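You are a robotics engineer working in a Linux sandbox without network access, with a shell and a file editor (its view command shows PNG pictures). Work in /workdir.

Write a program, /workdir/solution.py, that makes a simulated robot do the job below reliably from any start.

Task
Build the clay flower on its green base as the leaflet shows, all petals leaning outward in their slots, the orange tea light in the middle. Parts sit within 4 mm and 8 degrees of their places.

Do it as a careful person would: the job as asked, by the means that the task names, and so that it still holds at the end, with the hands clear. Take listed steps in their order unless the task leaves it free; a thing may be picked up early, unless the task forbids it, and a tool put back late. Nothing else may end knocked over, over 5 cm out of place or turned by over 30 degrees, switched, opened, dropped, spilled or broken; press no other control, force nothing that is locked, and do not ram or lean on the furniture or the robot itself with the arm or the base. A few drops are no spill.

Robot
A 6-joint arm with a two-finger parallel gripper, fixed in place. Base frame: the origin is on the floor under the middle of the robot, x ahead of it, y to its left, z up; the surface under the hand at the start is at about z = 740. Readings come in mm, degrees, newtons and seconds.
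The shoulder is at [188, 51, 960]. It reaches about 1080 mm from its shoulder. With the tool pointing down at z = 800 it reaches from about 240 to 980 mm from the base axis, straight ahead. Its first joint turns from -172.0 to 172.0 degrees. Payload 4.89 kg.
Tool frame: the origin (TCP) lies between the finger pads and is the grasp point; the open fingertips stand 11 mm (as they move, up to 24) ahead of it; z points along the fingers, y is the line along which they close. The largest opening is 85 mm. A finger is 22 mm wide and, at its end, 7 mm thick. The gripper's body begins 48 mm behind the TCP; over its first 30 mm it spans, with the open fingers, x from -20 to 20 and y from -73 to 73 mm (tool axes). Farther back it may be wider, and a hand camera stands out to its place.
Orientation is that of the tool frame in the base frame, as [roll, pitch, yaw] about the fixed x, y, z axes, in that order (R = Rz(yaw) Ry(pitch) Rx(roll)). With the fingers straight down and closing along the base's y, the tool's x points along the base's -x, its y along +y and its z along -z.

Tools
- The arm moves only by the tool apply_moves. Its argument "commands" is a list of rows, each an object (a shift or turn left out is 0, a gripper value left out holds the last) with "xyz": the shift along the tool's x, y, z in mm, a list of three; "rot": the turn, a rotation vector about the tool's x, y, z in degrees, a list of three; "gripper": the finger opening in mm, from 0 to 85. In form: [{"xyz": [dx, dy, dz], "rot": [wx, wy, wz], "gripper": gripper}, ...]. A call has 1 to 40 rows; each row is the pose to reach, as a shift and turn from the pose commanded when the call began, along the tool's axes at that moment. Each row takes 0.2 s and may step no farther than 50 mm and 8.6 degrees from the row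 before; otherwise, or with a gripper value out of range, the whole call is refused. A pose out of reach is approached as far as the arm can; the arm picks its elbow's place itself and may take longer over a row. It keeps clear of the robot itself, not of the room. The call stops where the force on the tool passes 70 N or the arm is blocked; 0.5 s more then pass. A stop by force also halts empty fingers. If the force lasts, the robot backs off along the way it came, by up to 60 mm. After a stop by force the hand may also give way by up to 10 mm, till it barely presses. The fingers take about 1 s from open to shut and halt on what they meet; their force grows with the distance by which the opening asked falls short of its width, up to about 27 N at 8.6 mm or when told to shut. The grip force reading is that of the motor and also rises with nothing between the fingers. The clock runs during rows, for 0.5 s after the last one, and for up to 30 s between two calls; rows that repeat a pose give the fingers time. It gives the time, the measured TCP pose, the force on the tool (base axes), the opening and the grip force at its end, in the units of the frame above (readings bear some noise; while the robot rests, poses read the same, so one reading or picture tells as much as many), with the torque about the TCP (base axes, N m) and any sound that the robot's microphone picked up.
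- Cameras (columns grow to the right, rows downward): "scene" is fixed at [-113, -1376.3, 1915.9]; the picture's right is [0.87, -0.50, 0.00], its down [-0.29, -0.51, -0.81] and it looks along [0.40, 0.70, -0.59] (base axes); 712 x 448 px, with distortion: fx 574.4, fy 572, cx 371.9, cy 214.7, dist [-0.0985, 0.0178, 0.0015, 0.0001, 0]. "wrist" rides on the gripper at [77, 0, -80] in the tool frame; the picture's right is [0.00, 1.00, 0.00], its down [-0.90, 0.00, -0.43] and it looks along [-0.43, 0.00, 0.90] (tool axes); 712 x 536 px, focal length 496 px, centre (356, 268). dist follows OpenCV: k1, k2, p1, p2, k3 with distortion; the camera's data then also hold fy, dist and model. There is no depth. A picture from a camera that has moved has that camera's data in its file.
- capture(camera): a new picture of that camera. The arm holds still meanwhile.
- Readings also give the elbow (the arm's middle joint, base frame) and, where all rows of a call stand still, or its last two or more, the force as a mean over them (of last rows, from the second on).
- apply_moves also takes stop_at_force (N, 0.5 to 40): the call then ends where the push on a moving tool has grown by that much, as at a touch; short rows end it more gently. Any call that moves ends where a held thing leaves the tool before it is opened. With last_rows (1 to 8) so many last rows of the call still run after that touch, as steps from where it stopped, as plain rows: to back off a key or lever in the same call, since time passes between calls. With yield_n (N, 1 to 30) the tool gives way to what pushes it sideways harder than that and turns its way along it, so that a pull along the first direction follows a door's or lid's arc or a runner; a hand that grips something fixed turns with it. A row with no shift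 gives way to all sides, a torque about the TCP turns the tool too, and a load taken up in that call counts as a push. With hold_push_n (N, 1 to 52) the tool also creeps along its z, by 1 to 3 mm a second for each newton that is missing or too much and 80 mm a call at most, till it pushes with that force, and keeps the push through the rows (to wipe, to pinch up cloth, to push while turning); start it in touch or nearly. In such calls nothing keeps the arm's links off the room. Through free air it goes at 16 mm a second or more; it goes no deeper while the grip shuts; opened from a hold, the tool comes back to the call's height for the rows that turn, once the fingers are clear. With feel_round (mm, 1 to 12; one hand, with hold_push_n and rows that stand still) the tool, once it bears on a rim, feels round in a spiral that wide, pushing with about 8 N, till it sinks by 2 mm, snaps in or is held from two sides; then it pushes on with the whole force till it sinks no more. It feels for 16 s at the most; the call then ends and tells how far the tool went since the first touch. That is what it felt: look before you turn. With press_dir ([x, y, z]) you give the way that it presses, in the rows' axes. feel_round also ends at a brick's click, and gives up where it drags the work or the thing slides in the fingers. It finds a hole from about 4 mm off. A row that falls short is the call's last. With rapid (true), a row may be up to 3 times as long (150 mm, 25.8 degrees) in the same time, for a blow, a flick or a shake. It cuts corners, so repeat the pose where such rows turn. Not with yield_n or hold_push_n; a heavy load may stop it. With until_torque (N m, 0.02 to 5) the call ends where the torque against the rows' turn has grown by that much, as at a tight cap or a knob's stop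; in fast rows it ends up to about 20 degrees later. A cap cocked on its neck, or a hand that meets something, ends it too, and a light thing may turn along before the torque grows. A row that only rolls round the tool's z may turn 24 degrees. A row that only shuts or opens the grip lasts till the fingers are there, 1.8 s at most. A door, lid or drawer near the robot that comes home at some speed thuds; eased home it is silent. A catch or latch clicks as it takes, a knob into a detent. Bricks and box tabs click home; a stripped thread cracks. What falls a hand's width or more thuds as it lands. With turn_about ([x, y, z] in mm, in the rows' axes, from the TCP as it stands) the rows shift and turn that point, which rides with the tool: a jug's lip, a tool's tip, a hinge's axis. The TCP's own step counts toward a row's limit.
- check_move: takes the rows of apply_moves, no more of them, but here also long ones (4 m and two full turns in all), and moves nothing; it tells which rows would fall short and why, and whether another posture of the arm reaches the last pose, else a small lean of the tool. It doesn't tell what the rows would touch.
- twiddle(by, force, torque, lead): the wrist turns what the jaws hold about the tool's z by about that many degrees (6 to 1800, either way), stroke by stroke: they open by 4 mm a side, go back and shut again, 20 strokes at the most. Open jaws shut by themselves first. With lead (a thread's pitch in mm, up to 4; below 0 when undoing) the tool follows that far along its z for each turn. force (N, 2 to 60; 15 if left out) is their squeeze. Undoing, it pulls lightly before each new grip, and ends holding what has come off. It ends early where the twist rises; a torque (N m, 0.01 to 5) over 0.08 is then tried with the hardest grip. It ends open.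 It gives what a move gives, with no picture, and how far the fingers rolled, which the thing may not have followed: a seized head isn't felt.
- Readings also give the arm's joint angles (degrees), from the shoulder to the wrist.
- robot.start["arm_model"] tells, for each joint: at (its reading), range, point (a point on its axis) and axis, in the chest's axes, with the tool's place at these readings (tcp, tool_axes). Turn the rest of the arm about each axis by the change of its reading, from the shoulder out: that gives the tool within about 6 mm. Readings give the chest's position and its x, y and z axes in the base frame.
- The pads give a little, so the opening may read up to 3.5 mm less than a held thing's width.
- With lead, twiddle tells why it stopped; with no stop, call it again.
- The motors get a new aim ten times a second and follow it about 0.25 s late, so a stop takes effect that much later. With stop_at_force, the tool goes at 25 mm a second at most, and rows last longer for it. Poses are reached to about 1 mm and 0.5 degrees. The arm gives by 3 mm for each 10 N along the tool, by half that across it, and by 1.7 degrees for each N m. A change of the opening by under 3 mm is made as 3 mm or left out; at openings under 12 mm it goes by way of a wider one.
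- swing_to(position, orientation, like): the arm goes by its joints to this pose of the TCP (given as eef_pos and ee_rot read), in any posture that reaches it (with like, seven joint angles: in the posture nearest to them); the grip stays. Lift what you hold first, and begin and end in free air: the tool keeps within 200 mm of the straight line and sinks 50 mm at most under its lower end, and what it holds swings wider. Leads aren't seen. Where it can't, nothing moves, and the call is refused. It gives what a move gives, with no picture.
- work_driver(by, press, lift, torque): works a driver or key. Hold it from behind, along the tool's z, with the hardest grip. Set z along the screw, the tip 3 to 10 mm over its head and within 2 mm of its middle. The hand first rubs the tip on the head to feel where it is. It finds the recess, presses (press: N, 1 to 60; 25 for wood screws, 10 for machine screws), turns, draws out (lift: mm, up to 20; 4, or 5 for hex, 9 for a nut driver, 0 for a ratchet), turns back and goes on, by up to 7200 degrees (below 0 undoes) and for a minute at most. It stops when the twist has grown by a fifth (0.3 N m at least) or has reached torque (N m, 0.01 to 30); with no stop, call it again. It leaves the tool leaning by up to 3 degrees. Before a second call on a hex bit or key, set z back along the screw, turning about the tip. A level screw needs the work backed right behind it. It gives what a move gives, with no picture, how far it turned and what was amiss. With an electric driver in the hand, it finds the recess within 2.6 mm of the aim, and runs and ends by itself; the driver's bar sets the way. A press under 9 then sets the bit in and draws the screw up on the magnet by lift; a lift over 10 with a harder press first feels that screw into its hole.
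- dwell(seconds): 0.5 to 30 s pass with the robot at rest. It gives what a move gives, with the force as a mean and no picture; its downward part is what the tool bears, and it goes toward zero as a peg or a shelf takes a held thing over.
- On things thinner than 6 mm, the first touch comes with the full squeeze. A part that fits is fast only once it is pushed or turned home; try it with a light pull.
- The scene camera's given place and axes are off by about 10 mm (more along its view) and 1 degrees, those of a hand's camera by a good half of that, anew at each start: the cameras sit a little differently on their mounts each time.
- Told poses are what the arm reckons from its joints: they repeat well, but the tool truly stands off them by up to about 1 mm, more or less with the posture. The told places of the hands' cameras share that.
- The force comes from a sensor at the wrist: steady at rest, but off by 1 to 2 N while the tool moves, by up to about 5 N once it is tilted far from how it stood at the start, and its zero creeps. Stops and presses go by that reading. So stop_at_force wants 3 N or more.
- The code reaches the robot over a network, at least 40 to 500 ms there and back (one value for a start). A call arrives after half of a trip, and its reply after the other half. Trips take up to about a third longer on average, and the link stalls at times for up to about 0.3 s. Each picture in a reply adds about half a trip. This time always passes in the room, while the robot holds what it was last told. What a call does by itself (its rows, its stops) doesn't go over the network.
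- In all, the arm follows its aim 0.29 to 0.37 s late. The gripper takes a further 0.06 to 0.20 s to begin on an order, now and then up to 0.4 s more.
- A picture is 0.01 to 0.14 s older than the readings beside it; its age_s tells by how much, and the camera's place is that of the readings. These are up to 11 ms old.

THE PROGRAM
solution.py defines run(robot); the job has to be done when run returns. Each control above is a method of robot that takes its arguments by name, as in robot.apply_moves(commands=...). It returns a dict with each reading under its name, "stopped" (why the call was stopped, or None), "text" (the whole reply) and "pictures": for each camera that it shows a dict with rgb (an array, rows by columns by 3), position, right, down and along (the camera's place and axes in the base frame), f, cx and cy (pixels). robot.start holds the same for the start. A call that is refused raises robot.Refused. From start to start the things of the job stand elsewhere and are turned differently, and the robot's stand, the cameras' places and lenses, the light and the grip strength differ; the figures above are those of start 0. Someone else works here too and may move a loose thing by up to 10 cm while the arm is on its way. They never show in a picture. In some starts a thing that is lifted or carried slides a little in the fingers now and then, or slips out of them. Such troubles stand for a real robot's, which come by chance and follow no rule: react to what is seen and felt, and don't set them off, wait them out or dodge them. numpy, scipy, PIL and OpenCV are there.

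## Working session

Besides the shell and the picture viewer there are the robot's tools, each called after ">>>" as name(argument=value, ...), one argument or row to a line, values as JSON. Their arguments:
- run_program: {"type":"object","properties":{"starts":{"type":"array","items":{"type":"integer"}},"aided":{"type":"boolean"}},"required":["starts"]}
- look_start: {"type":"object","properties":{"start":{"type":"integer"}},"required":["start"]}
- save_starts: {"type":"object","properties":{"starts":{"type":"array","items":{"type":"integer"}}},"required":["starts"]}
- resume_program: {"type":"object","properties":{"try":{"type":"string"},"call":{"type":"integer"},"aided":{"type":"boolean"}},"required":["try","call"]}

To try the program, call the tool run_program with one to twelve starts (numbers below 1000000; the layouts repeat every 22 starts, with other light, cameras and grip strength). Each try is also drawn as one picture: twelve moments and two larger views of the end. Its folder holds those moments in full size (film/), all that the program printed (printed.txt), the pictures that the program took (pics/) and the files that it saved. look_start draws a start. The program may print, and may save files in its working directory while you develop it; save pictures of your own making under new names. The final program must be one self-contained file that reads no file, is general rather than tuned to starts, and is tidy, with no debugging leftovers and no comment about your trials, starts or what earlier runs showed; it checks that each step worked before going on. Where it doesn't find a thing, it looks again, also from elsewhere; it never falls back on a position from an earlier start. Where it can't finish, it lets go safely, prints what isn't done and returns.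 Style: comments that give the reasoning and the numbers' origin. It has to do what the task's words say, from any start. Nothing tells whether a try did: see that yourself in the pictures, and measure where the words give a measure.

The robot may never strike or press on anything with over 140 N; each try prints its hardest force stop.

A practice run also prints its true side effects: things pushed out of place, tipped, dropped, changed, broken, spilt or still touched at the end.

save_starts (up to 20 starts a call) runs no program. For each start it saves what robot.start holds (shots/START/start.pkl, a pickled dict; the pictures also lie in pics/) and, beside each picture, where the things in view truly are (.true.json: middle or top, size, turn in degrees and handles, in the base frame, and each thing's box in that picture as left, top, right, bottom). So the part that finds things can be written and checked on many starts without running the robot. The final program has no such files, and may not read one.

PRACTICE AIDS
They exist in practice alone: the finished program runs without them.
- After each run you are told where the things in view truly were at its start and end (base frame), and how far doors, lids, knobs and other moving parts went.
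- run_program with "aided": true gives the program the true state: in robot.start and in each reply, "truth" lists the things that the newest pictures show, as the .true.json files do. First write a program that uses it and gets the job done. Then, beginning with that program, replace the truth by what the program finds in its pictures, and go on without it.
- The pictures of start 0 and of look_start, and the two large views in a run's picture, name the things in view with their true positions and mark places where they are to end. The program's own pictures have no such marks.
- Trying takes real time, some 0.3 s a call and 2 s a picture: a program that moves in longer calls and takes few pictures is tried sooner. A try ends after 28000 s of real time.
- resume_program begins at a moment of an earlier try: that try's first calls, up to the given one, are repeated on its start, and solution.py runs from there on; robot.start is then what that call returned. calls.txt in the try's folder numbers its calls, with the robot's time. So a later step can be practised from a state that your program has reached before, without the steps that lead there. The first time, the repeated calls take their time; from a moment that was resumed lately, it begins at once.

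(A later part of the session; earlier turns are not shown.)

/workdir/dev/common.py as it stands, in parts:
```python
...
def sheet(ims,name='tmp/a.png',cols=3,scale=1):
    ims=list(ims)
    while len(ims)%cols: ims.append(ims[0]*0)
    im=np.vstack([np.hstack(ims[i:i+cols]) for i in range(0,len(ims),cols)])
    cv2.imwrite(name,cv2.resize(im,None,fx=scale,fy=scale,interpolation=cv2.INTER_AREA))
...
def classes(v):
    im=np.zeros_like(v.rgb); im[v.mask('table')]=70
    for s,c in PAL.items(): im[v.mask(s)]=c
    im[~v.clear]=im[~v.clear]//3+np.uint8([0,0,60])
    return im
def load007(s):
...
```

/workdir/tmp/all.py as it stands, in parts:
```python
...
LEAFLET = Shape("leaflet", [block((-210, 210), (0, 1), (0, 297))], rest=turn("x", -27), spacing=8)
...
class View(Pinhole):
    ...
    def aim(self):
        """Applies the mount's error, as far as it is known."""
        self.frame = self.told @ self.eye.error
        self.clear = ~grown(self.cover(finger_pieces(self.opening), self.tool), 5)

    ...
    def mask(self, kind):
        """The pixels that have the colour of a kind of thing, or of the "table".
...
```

```bash
cd /workdir; cat src/e_world.py dev/common.py dev/t3.py dev/e5.py
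```

```text
# ---------------------------------------------------------------- what is known of the table

# A right fit matches with 0.65 to 0.9. Below that, a patch may still be a part that lies in
# shade, and is kept for a closer look.
SURE, POSSIBLE = 0.62, 0.3


class Thing:
    def __init__(self, shape, frame, score=1.0):
        self.shape, self.frame, self.score = shape, frame, score
        self.seat = None  # once built in: its pose on the base

    @property
    def middle(self):
        return place(self.frame, self.shape.middle)

    def shown_by(self, views):
        points = place(self.frame, self.shape.skin[::40])
        share = 0.6 if self.shape.size < 110 else 0.15
        return [view for view in views if view.sees(points).mean() > share]


class World:
    def __init__(self):
        self.things = []
        self.clutter = []  # for each unknown thing, points on its top

    def every(self, shape):
        return [thing for thing in self.things if thing.shape is shape]

    def loose(self, shape):
        return [thing for thing in self.every(shape) if thing.seat is None]

    def move(self, thing, frame):
        """Sets a thing's pose; the base takes along what is built onto it."""
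        thing.frame = frame
        if thing.shape is BASE:
            for part in self.things:
                if part.seat is not None:
                    part.frame = frame @ part.seat

    def explained(self, view, things):
        """The pixels that these things cover, as far as they are sure."""
        mask = np.zeros(view.size, bool)
        for thing in things:
            ahead = place(invert(view.frame), place(thing.frame, thing.shape.corners))[:, 2] > 0
            if thing.score > SURE and ahead.all():
                mask |= view.cover(thing.shape.pieces, thing.frame)
        return mask

    def update(self, views, kinds):
        """Fits the loose things in view anew, forgets parts that are gone, adds new ones."""
        for view in views:  # the leaflet's drawings have the parts' colours
            view.clear &= ~grown(self.explained(view, self.every(LEAFLET)), 4)
        for shape in kinds:
            for thing in self.loose(shape):
                showing = thing.shown_by(views)
                if not showing:
                    continue
                score, frame = settle(shape, thing.frame, showing)
                if score > SURE:
                    thing.score = score
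                    self.move(thing, frame)
                elif shape in PARTS:
                    self.things.remove(thing)
            self.discover(shape, views)

    def discover(self, shape, views):
        """Fits a shape to each patch of its colour that no known thing accounts for."""
        tried = []
        for spot in self.patches(shape, views):
            known = [place(thing.frame, shape.skin) for thing in self.every(shape)
                     if thing.score > SURE]
            if any(np.linalg.norm(points - spot, axis=-1).min() < 12 for points in known + tried):
                continue
            tried.append(spot)
            showing = Thing(shape, shape.on_table(shape.rest, spot)).shown_by(views)
            score, frame = locate(shape, showing, spot) if showing else (0, None)
            if score > (POSSIBLE if shape in PARTS else 0.5):
                self.add(Thing(shape, frame, score if shape in PARTS else 1.0))

    def patches(self, shape, views):
        """The middles of patches of a shape's colour on the table, the fattest first."""
        width = np.ptp(shape.corners[:, 0 if shape.period == 360 else 1])
        circle = disc((shape.size * 0.7, 0))
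        spots = []
        for view in views:
            mask = view.mask(shape) & view.clear & ~self.explained(view, self.every(shape))
            mask = cv2.morphologyEx(mask.view(np.uint8), cv2.MORPH_CLOSE, np.ones((3, 3)))
            depth = cv2.distanceTransform(np.pad(mask, 1), cv2.DIST_L2, 5)[1:-1, 1:-1]
            ground = view.mask("table") | view.mask(BOARD) | view.mask(BASE) | view.mask(RING)
            for _ in range(8):
                _, peak, _, pixel = cv2.minMaxLoc(depth)
                cv2.circle(depth, pixel, int(peak * 1.8) + 1, 0, -1)
                spot = view.meet(pixel, TABLE + 12)
                fatness = 2 * peak / view.scale(spot) / width
                around = sample(ground.view(np.uint8), view.project(spot + circle), beyond=0.3)
                # A petal on its side shows a sixth of its width; the arm reaches 1100 mm.
                if (0.16 < fatness < 1.5 and around.mean() > 0.35
                        and np.linalg.norm((spot - SHOULDER)[:2]) < 1200):
                    spots.append((fatness, spot))
        return [spot for _, spot in sorted(spots, key=lambda pair: -pair[0])]

    def add(self, new):
        kin = sorted(self.every(new.shape), key=lambda old: np.linalg.norm(old.middle - new.middle))
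        same = kin and np.linalg.norm(kin[0].middle - new.middle) < new.shape.size / 4
        # Parts are forgotten where they are missed; a base or board too many has been moved.
        if same or (new.shape not in PARTS and len(kin) == new.shape.count):
            if kin[0].seat is None and new.score >= kin[0].score or new.shape not in PARTS:
                kin[0].score = new.score
                self.move(kin[0], new.frame)
        else:
            self.things.append(new)
        if new.score > SURE:
            self.clutter = [points for points in self.clutter
                            if np.linalg.norm((points.mean(0) - new.middle)[:2]) > 30]

    def find_leaflet(self, views, base):
        """Of the sheets in view, the flower's own leaflet is the one near the base."""
        fits = [(0.0, None)]
        for view in views:
            paper = (view.mask(LEAFLET) & view.clear).view(np.uint8)
            _, _, boxes, middles = cv2.connectedComponentsWithStats(paper)
            for box, middle in zip(boxes[1:], middles[1:]):
                spot = view.meet(middle, TABLE + 100)
                if box[cv2.CC_STAT_AREA] > 5000 and np.linalg.norm(spot - base) < 650:
                    fits.append(locate(LEAFLET, views, spot))
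        score, frame = max(fits, key=lambda fit: fit[0])
        if score > 0.25:  # half of it is drawings, which count against the match
            self.things.append(Thing(LEAFLET, frame))

    def find_clutter(self, views):
        """Bounds other things, such as pots, by how high their outlines let them rise."""
        patches, filled = [], []
        for view in views:
            odd = ~view.mask("table") & ~grown(self.explained(view, self.things), 12) & view.clear
            odd = grown(~grown(~odd, 3), 8)  # without specks and lines, and joined up
            mask = np.zeros(view.size, np.uint8)
            for contour in cv2.findContours(odd.view(np.uint8), cv2.RETR_EXTERNAL,
                                            cv2.CHAIN_APPROX_SIMPLE)[0]:
                pixels = contour[:, 0]
                # What runs out of the picture is floor or wall; what is small is shadow.
                whole = pixels.min() > 0 and np.all(pixels.max(0) + 1 < view.size[::-1])
                if whole and cv2.contourArea(contour) > 1500:
                    fill(mask, pixels)
                    patches.append([view.meet(pixel, TABLE) for pixel in pixels])
            filled.append(mask | ~view.mask("table") | ~view.clear)
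        for corners in patches:
            low, high = np.min(corners, axis=0), np.max(corners, axis=0)
            xs, ys = (np.arange(low[k], min(high[k], low[k] + 300), 4) for k in (0, 1))
            columns = block(xs, ys, TABLE + np.arange(5, 150, 10)).reshape(-1, 15, 3)
            solid = np.all([sample(mask, view.project(columns), beyond=1) > 0.5
                            for mask, view in zip(filled, views)], axis=0)
            heights = 10 * np.cumprod(solid, axis=1).sum(1)
            if heights.max() > 20:
                self.clutter.append((columns[:, 0] + np.outer(heights, UP))[heights > 0])
import glob,pickle,time,sys,os
_src=''.join(open(f).read() for f in sorted(glob.glob('/workdir/src/*.py')))
open('/workdir/tmp/all.py','w').write(_src)
exec(compile(_src,'/workdir/tmp/all.py','exec'))
np.set_printoptions(suppress=True,linewidth=170,precision=2)
KIND={'clay flower base':BASE,'clay petal ring':RING,'clay candle seat':SEAT,'orange tea light':LIGHT,'small clay petal':SMALL,'large clay petal':LARGE,'flower leaflet':LEAFLET,'small petal drying board':BOARD,'large petal drying board':BOARD}
def true_pose(t):
    s=KIND[t['name']]; R=turn('z',t['yaw']+(36 if s is RING else 0))@turn('x',-t['tilt'])
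    if s is LEAFLET: return s.on_table(turn('z',t['yaw'])@s.rest,np.array(t['centre'])-29*heading(t['yaw']+90))
    return shift(*(np.array(t['centre'])-place(R,s.middle)))@R
def draw(view,things,scale=1):
    im=view.rgb[:,:,::-1].copy()
    for s,f in things:
        p,n=visible_edges(s,f,view,True)
        for u in view.project(p): im[int(round(u[1])),int(round(u[0]))]=(255,255,0) if s is not SMALL else (255,0,0)
    return im
def sheet(ims,name='tmp/a.png',cols=3,scale=1):
    ims=list(ims)
    while len(ims)%cols: ims.append(ims[0]*0)
    im=np.vstack([np.hstack(ims[i:i+cols]) for i in range(0,len(ims),cols)])
    cv2.imwrite(name,cv2.resize(im,None,fx=scale,fy=scale,interpolation=cv2.INTER_AREA))
PAL={BASE:(0,160,0),RING:(120,255,160),SEAT:(0,255,255),LIGHT:(0,100,255),BOARD:(30,80,140),LARGE:(255,0,255),LEAFLET:(255,120,0),SMALL:(255,255,255)}
def classes(v):
    im=np.zeros_like(v.rgb); im[v.mask('table')]=70
    for s,c in PAL.items(): im[v.mask(s)]=c
    im[~v.clear]=im[~v.clear]//3+np.uint8([0,0,60])
    return im
def load007(s):
    L=pickle.load(open(f'/workdir/runs/007_start{s}/log.pkl','rb')); eye=Eye()
    V=[(l['tag'],View(l['pic'],l['tool'],l['grip'],eye)) for l in L[1:]]
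    sv=[v for t,v in V if t=='survey']; eye.tints=[v.tint() for v in sv]
    truth=list(L[0]['start']['truth'])
    for l in L[1:]:
        for t in l['truth']:
            if t['name'] in KIND and not any(u['name']==t['name'] and np.linalg.norm(np.subtract(u['centre'],t['centre']))<8 for u in truth): truth.append(t)
    return eye,V,sv,truth,L

def topmap(w,truth=()):
    im=np.zeros((1000,1000,3),np.uint8); P=lambda p:(np.clip((500-p[...,1]/2.4).astype(int),0,999),np.clip((870-p[...,0]/1.6).astype(int),0,999))
    P=lambda p:(np.clip((750-p[...,0]/2).astype(int),0,999),np.clip((550-p[...,1]/2).astype(int),0,999))
    for c in w.clutter:
        for dx in (0,2):
            for dy in (0,2): im[P(c+(dx,dy,0))]=np.clip((c[:,2:]-740)*1.5+30,0,255)*[.3,.3,1]
    for t in w.things: im[P(place(t.frame,t.shape.skin))]=np.array(PAL[t.shape])*(1 if t.score>SURE else .4)
    cv2.circle(im,(550,720),40,(99,99,99),1)
    return im[50:900]
exec(open('dev/common.py').read())
starts=[int(a) for a in sys.argv[1:]] or [0,3,7,10,12,13,16,19,21]
ims=[]; SC={}
_loc=locate
def locate(shape,views,spot):
    t=time.time(); r=_loc(shape,views,spot)
    c=place(r[1],shape.middle); d=min([np.linalg.norm(place(true_pose(t),shape.middle)-c) for t in truth if KIND[t['name']] is shape],default=99)
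    SC.setdefault((shape.name,d<12),[]).append(round(float(r[0]),2))
    return r
def report(w,truth,views):
    for t in truth:
        k=KIND[t['name']]; f=true_pose(t); c=place(f,k.middle)
        th=min(w.every(k),key=lambda x:np.linalg.norm(x.middle-c),default=None)
        if th is None or np.linalg.norm(th.middle-c)>40: print('   MISSING',t); continue
        ang=angle_between(th.frame[:3,2],f[:3,2]); yaw=wrap(bearing(th.frame[:3,0])-bearing(f[:3,0]),k.period or 1e-9)
        sv=th.shown_by(views)
        if sv and (np.linalg.norm(th.middle-c)>4 or ang>8 or abs(yaw)>5 or match(k,th.frame,sv)<.6): print('   ',k.name,th.middle-c,'ang %.1f yaw %.1f'%(ang,yaw),'tilt',t['tilt'],'match %.2f'%match(k,th.frame,sv),len(sv))
for s in starts:
    eye,V,sv,truth,L=load007(s); t0=time.time(); w=World()
    base=Thing(BASE,BASE.on_table(np.eye(4),w.patches(BASE,sv[:1])[0])); w.things.append(base)
    cv=[v for t,v in V if t=='calib']+base.shown_by(sv)
    f=refine(BASE,base.frame,cv,ON_TABLE,[(45,True),(25,True)]+ROUGH[:1],calibrate=True)
    f=max((f@turn('z',a) for a in range(0,72,6)),key=lambda g:match(BASE,g,cv[:1]))
    f=refine(BASE,f,cv,ON_TABLE,ROUGH,calibrate=True); f=turned_to_slots(BASE,f,cv)
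    f=refine(BASE,f,cv,ON_TABLE,FINE*2,calibrate=True); base.frame=f
    for t,v in V: v.aim()
    print(s,'calib',to_step(eye.error),'match %.2f'%match(BASE,f,cv),'t %.1f'%(time.time()-t0))
    w.find_leaflet(sv,base.middle); print('   leaflet t %.1f'%(time.time()-t0))
    w.update(sv,(BOARD,)+PARTS); w.find_clutter(sv)
    print('  ',[len(w.every(k)) for k in (BASE,)+PARTS+(BOARD,LEAFLET)],[(*c.mean(0)[:2].astype(int).tolist(),int(c[:,2].max()-740)) for c in w.clutter],'t %.1f'%(time.time()-t0))
    report(w,truth,sv)
    ims.append(topmap(w))
    pickle.dump(([(t.shape.name,t.frame,t.score) for t in w.things],w.clutter,eye.error),open(f'tmp/world{s}.pkl','wb'))
sheet(ims,scale=.66)
for k in sorted(SC): print(k,len(SC[k]),sorted(SC[k],reverse=not k[1])[:12])
import pickle,time,sys
sys.path.insert(0,'/workdir/dev')
CAM=pose(np.array([[0,1,0],[-.903,0,-.4297],[-.4297,0,.903]]).T,(77,0,-80))
def view_pose(target,dist,az,el,row=200):
    T=tool_pose((0,0,0),az,el-25.5+np.degrees(np.arctan((268-row)/495.8)))
    ray=(T@CAM)[:3,:3]@unit(np.array([0,(row-268)/495.8,1]))
    T[:3,3]=np.asarray(target)-dist*ray-(T@CAM)[:3,3]
    return T
def tipz(o):
    return 24-57*(1-np.sqrt(1-((o/2-6.2)/57)**2))
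class A:
    def __init__(s,r): s.r=r; s.last=r.start; s.log=[]; s.f=open('dbg.txt','w'); s.cmd=s.tool()
    def p(s,*a): print(*a,file=s.f,flush=True)
    def tool(s): return pose(Rotation.from_euler('xyz',s.last['ee_rot'],degrees=True).as_matrix(),s.last['eef_pos'])
    def follow(s,P,grip=None,tag='',**kw):
        for i in range(0,len(P),40):
            T=invert(s.cmd); c=[]
            for p in P[i:i+40]:
                st=to_step(T@p); c.append(dict(xyz=st[:3].tolist(),rot=st[3:].tolist()))
                if grip is not None: c[-1]['gripper']=float(grip)
            s.last=s.r.apply_moves(commands=c,**kw); s.cmd=p
            e=to_step(invert(s.cmd)@s.tool())
            s.p(tag,'t',s.last['t'],'pos',s.last['eef_pos'],'err',e.round(2),'F',s.last['force'],'w',s.last['gripper_width'],'gf',s.last['grip_force'],'q7',s.last['joint angles'][-1],s.last['stopped'])
            if s.last['stopped'] or 'out of reach' in s.last['text'] or 'sound' in s.last['text']:
                s.p('   TEXT',s.last['text'][-420:].replace('\n',' | '))
            if s.last['stopped'] or 'out of reach' in s.last['text']: s.cmd=s.tool(); return False
        return True
    def go(s,T,zs=900,grip=None):
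        a=s.cmd; a2=a.copy(); a2[2,3]=max(zs,a[2,3]); b2=T.copy(); b2[2,3]=max(zs,T[2,3])
        qa,qb=joints_for(a2,5),joints_for(b2,5)
        if qa is None or qb is None or joints_for(T) is None: s.p('unreachable'); return False
        P=line(a,a2) if a2[2,3]>a[2,3] else []
        for n in range(1,90):
            Q=[arm_frames(qa+(qb-qa)*k/n)[3] for k in range(n+1)]
            for k,q in enumerate(Q): q[2,3]=a2[2,3]+(b2[2,3]-a2[2,3])*k/n
            if all(np.all(np.array(apart(x,y))<[46,8.1]) for x,y in zip(Q,Q[1:])): break
        P+=Q[1:]+(line(b2,T) if b2[2,3]>T[2,3] else [])+[T]*2
        return s.follow(P,grip,'go')
    def to(s,T,step=10,**kw): return s.follow(line(s.cmd,T,step),**kw)
    def grip(s,w): s.follow([s.cmd]*1,w,'grip'); s.follow([s.cmd]*3,w,'grip')
    def shot(s,tag):
        r=s.r.capture(camera='wrist'); s.log.append(dict(tag=tag,pic=r['pictures']['wrist'],tool=s.tool(),grip=s.last['gripper_width'],truth=r.get('truth')))
        s.p('SHOT',tag,[(t['name'],t['centre'],t['yaw'],t['tilt']) for t in r['truth'] if np.linalg.norm(np.array(t['centre'])-s.tool()[:3,3])<(110 if 'end' in tag else 55)])
def petal_pose(t):
    R=(turn('z',t['yaw'])@turn('x',-t['tilt']))[:3,:3]; sz=t['size']
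    return pose(R,np.array(t['centre'])-R@[0,sz[1]/2-4,sz[2]/2])
def run(robot):
    a=A(robot); T=robot.start['truth']; get=lambda n:[t for t in T if n in t['name']]
    b=get('base')[0]; B=shift(*b['centre'][:2],740)@turn('z',b['yaw'])@shift(y=-2); az=outward(B[:3,3])
    a.p('base',B[:3,3])
    def transfer(tag,G,P,w,hover=25):
        a.go(shift(z=50)@G,grip=w)
        G=shift(*(a.cmd[:3,3]-a.tool()[:3,3]))@G; off=a.cmd[:3,3]-a.tool()[:3,3]
        a.to(G,tag='down'); a.shot(tag+' open'); a.grip(0); a.shot(tag+' shut')
        a.to(shift(z=40)@G,tag='lift'); a.shot(tag+' lifted')
        a.go(shift(z=hover+25)@P); P0=P; P=shift(*(a.cmd[:3,3]-a.tool()[:3,3]))@P; a.to(shift(z=hover)@P,tag='hover'); a.shot(tag+' hover')
        a.to(shift(z=-6)@P,step=2,stop_at_force=8,tag='insert'); a.p('   above goal',(a.tool()[:3,3]-P0[:3,3]).round(2)); a.shot(tag+' in')
        a.follow([a.cmd]*3,tag='rest')
        a.grip(a.last['gripper_width']+12); a.to(shift(z=70)@a.cmd,step=20,tag='retreat'); a.shot(tag+' end')
    t=get('ring')[0]; X=shift(*t['centre'][:2],740)@turn('z',t['yaw'])
    G=tool_pose(X[:3,3]+[0,0,17+tipz(35)],outward(X[:3,3]))
    P=min([B@shift(z=21)@turn('z',72*k)@invert(X)@G for k in range(5)],key=lambda P:apart(P,tool_pose(P[:3,3],az))[1])
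    transfer('ring',G,P,55)
    t=get('seat')[0]; X=shift(*t['centre'][:2],740)
    G=tool_pose(X[:3,3]+[0,0,11+tipz(47)],outward(X[:3,3]))
    transfer('seat',G,tool_pose(B[:3,3]+[0,0,21+31-11+11+tipz(47)],az),65)
    t=get('light')[0]; X=shift(*t['centre'][:2],740)
    G=tool_pose(X[:3,3]+[0,0,7+tipz(38)],outward(X[:3,3]))
    transfer('light',G,tool_pose(B[:3,3]+[0,0,21+31+5+7+tipz(38)],az),58)
    for kind,gp,th,w,slots in [('small',(0,5,44),50,36,[B@shift(z=21)@turn('z',36+72*k)@shift(y=34) for k in range(5)]),('large',(0,19,42),42,52,[B@turn('z',72*k)@shift(y=59,z=7) for k in range(5)])]:
        for t in get(kind):
            X=petal_pose(t); g=place(X,gp); tipdir=t['yaw']+90
            G=tool_pose(g,tipdir,-th)
            # lowest pad corner 1.5 mm over the table; the grip point lies over it
            corner=place(G,[[11,0,tipz(w)],[-11,0,tipz(w)]]); corner=corner[np.argmin(corner[:,2])]
            G=shift(g[0]-corner[0],g[1]-corner[1],741.5-corner[2])@G
            if joints_for(G) is None or t['tilt'] not in (51,72) or np.linalg.norm(g[:2]-B[:2,3])<130 or (g-B[:3,3])@heading(az)>-60: a.p('skip'); continue
            for i,S in enumerate(slots):
                P=S@invert(X)@G
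                if joints_for(P) is not None: break
            slots.pop(i); a.p('PETAL',t,'g',g.round(1))
            transfer(kind,G,P,w+20)
    a.go(view_pose(B[:3,3],300,az,10)); a.shot('end')
    pickle.dump(a.log,open('log.pkl','wb')); a.f.close()
```

View /workdir/start0/pics/000_scene.png

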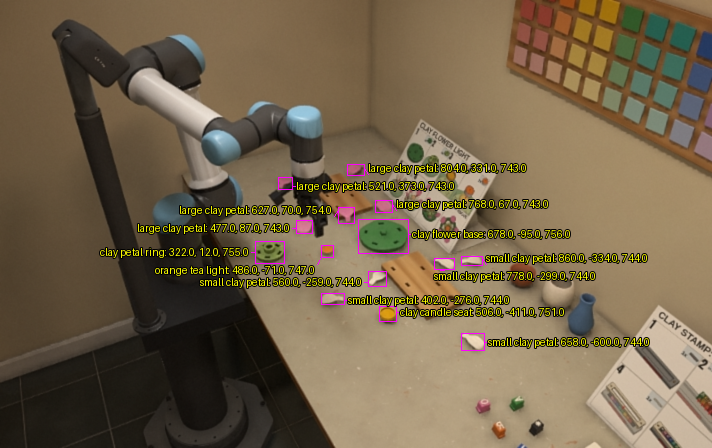

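```bash
cd /workdir; ls runs/009_start2 runs/009_start2/* shots/0 shots/0/pics | head -90; cat shots/0/pics/*scene.true.json | head -c 2500; python3 - <<'E'
import pickle
s=pickle.load(open('shots/0/start.pkl','rb'))
print(s.keys()); print(s['text'][:1500]); print(s['pictures']['scene'].keys())
E
```

```text
runs/009_start2/calls.txt
runs/009_start2/dbg.txt
runs/009_start2/film.png
runs/009_start2/log.pkl
runs/009_start2/printed.txt
runs/009_start2/solution.py

runs/009_start2:
calls.txt
dbg.txt
film
film.png
log.pkl
pics
printed.txt
solution.py

runs/009_start2/film:
00_0s.png
01_12s.png
02_23s.png
03_38s.png
04_53s.png
05_66s.png
06_72s.png
07_86s.png
08_100s.png
09_118s.png
10_133s.png
11_147s.png

runs/009_start2/pics:
000_scene.json
000_scene.png
000_wrist.json
000_wrist.png
004_wrist.json
004_wrist.png
007_wrist.json
007_wrist.png
009_wrist.json
009_wrist.png
013_wrist.json
013_wrist.png
016_wrist.json
016_wrist.png
022_wrist.json
022_wrist.png
026_wrist.json
026_wrist.png
029_wrist.json
029_wrist.png
032_wrist.json
032_wrist.png
036_wrist.json
036_wrist.png
038_wrist.json
038_wrist.png
044_wrist.json
044_wrist.png
048_wrist.json
048_wrist.png
052_wrist.json
052_wrist.png
054_wrist.json
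054_wrist.png
058_wrist.json
058_wrist.png
060_wrist.json
060_wrist.png
066_wrist.json
066_wrist.png
070_wrist.json
070_wrist.png
073_wrist.json
073_wrist.png
076_wrist.json
076_wrist.png
080_wrist.json
080_wrist.png
083_wrist.json
083_wrist.png
088_wrist.json
088_wrist.png
092_wrist.json
092_wrist.png
095_wrist.json
095_wrist.png
098_wrist.json
098_wrist.png
{"time_s": 0.0, "things": [{"name": "clay flower base", "centre": [678.0, -95.0, 756.0], "size": [161.0, 158.0, 33.0], "yaw": 122.0, "tilt": 0, "foot_top_z": [740.0, 773.0], "box": [358, 219, 408, 253]}, {"name": "clay petal ring", "centre": [322.0, 12.0, 755.0], "size": [91.0, 91.0, 31.0], "yaw": 112.0, "tilt": 0, "foot_top_z": [740.0, 771.0], "box": [255, 241, 284, 263]}, {"name": "clay candle seat", "centre": [506.0, -411.0, 751.0], "size": [47.0, 47.0, 22.0], "yaw": 147.0, "tilt": 0, "foot_top_z": [740.0, 762.0], "box": [379, 306, 396, 321]}, {"name": "orange tea light", "centre": [486.0, -71.0, 747.0], "size": [38.0, 38.0, 15.0], "yaw": -178.0, "tilt": 0, "foot_top_z": [740.0, 755.0], "box": [321, 245, 333, 257]}, {"name": "large clay petal", "centre": [521.0, 373.0, 743.0], "size": [52.0, 47.0, 53.0], "yaw": -50.0, "tilt": 51, "foot_top_z": [708.0, 778.0], "box": [278, 177, 292, 189]}, {"name": "large clay petal", "centre": [627.0, 70.0, 754.0], "size": [52.0, 47.0, 53.0], "yaw": -15.0, "tilt": 36, "foot_top_z": [718.0, 790.0], "box": [338, 207, 354, 223]}, {"name": "large clay petal", "centre": [804.0, 331.0, 743.0], "size": [52.0, 47.0, 53.0], "yaw": 99.0, "tilt": 51, "foot_top_z": [708.0, 778.0], "box": [347, 164, 364, 175]}, {"name": "large clay petal", "centre": [477.0, 87.0, 743.0], "size": [52.0, 47.0, 53.0], "yaw": 141.0, "tilt": 51, "foot_top_z": [708.0, 778.0], "box": [296, 220, 312, 233]}, {"name":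 "large clay petal", "centre": [768.0, 67.0, 743.0], "size": [52.0, 47.0, 53.0], "yaw": -175.0, "tilt": 51, "foot_top_z": [708.0, 778.0], "box": [375, 200, 392, 212]}, {"name": "small clay petal", "centre": [860.0, -334.0, 744.0], "size": [36.0, 26.0, 61.0], "yaw": -116.0, "tilt": 72, "foot_top_z": [722.0, 766.0], "box": [461, 256, 482, 265]}, {"name": "small clay petal", "centre": [778.0, -299.0, 744.0], "size": [36.0, 26.0, 61.0], "yaw": -151.0, "tilt": 72, "foot_top_z": [722.0, 766.0], "box": [434, 258, 454, 269]}, {"name": "small clay petal", "centre": [560.0, -259.0, 744.0], "size": [36.0, 26.0, 61.0], "yaw": -68.0, "tilt": 72, "foot_top_z": [722.0, 766.0], "box": [368, 271, 386, 286]}, {"name": "small clay petal", "centre": [658.0, -600.0, 744.0], "size": [36.0, 26.0, 61.0], "yaw": -163.0, "tilt": 72, "foot_top_z": [722.0, 766.0], "box": [461, 333, 484, 350]}, {"name": "small clay petal", "centre": [402.0, -276.0, 744.0], "size": [36.0, 26.0, 61.0], "yaw": 64.0, "tilt": 72, "foot_top_z": [722.0, 766.0], "box": [321, 293, 344, 304]}]}dict_keys(['stopped', 'text', 't', 'eef_pos', 'ee_rot', 'force', 'ft_torque', 'gripper_width', 'grip_force', 'joint angles', 'elbow', 'chest position', 'chest axes', 'pictures', 'arm_model'])
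t: 0.0
eef_pos: [332.8, -320.2, 1074.4]
ee_rot: [-179.9, 0.0, 180.0]
force: [0.0, 0.0, 0.0]
ft_torque: [0.0, 0.0, 0.0]
gripper_width: 85.3
grip_force: 0.1
joint angles: [-68.1, -12.1, 0.0, 110.8, 98.8, 90.0, -68.1]
elbow: [33.3, 85.0, 1375.8]
chest position: [-0.1, -0.1, 960.0]
chest axes: [[1.0, -0.0002, 0.0], [0.0002, 1.0, 0.0], [0.0, 0.0, 1.0]]
dict_keys(['position', 'right', 'down', 'along', 'f', 'cx', 'cy', 'fy', 'dist', 'model', 'age_s', 'rgb'])
```

```bash
cd /workdir; cat > dev/t8.py <<'E'
exec(open('dev/common.py').read())
ims=[]
for s in [7,16,10]:
    eye,V,sv,truth,L=load007(s)
    eye.error=pickle.load(open(f'tmp/world{s}.pkl','rb'))[2]
    for v in sv: v.aim()
    for v in sv[3:]+sv[:3]:
        if v.mask(LEAFLET).sum()>6000 and len(ims)<12:
            ims.append(v.rgb[...,::-1]); ims.append(classes(v))
    print(s,len(ims))
sheet(ims,cols=4,scale=.5)
E
python3 dev/t8.py
```

```text
7 12
16 12
10 12
```

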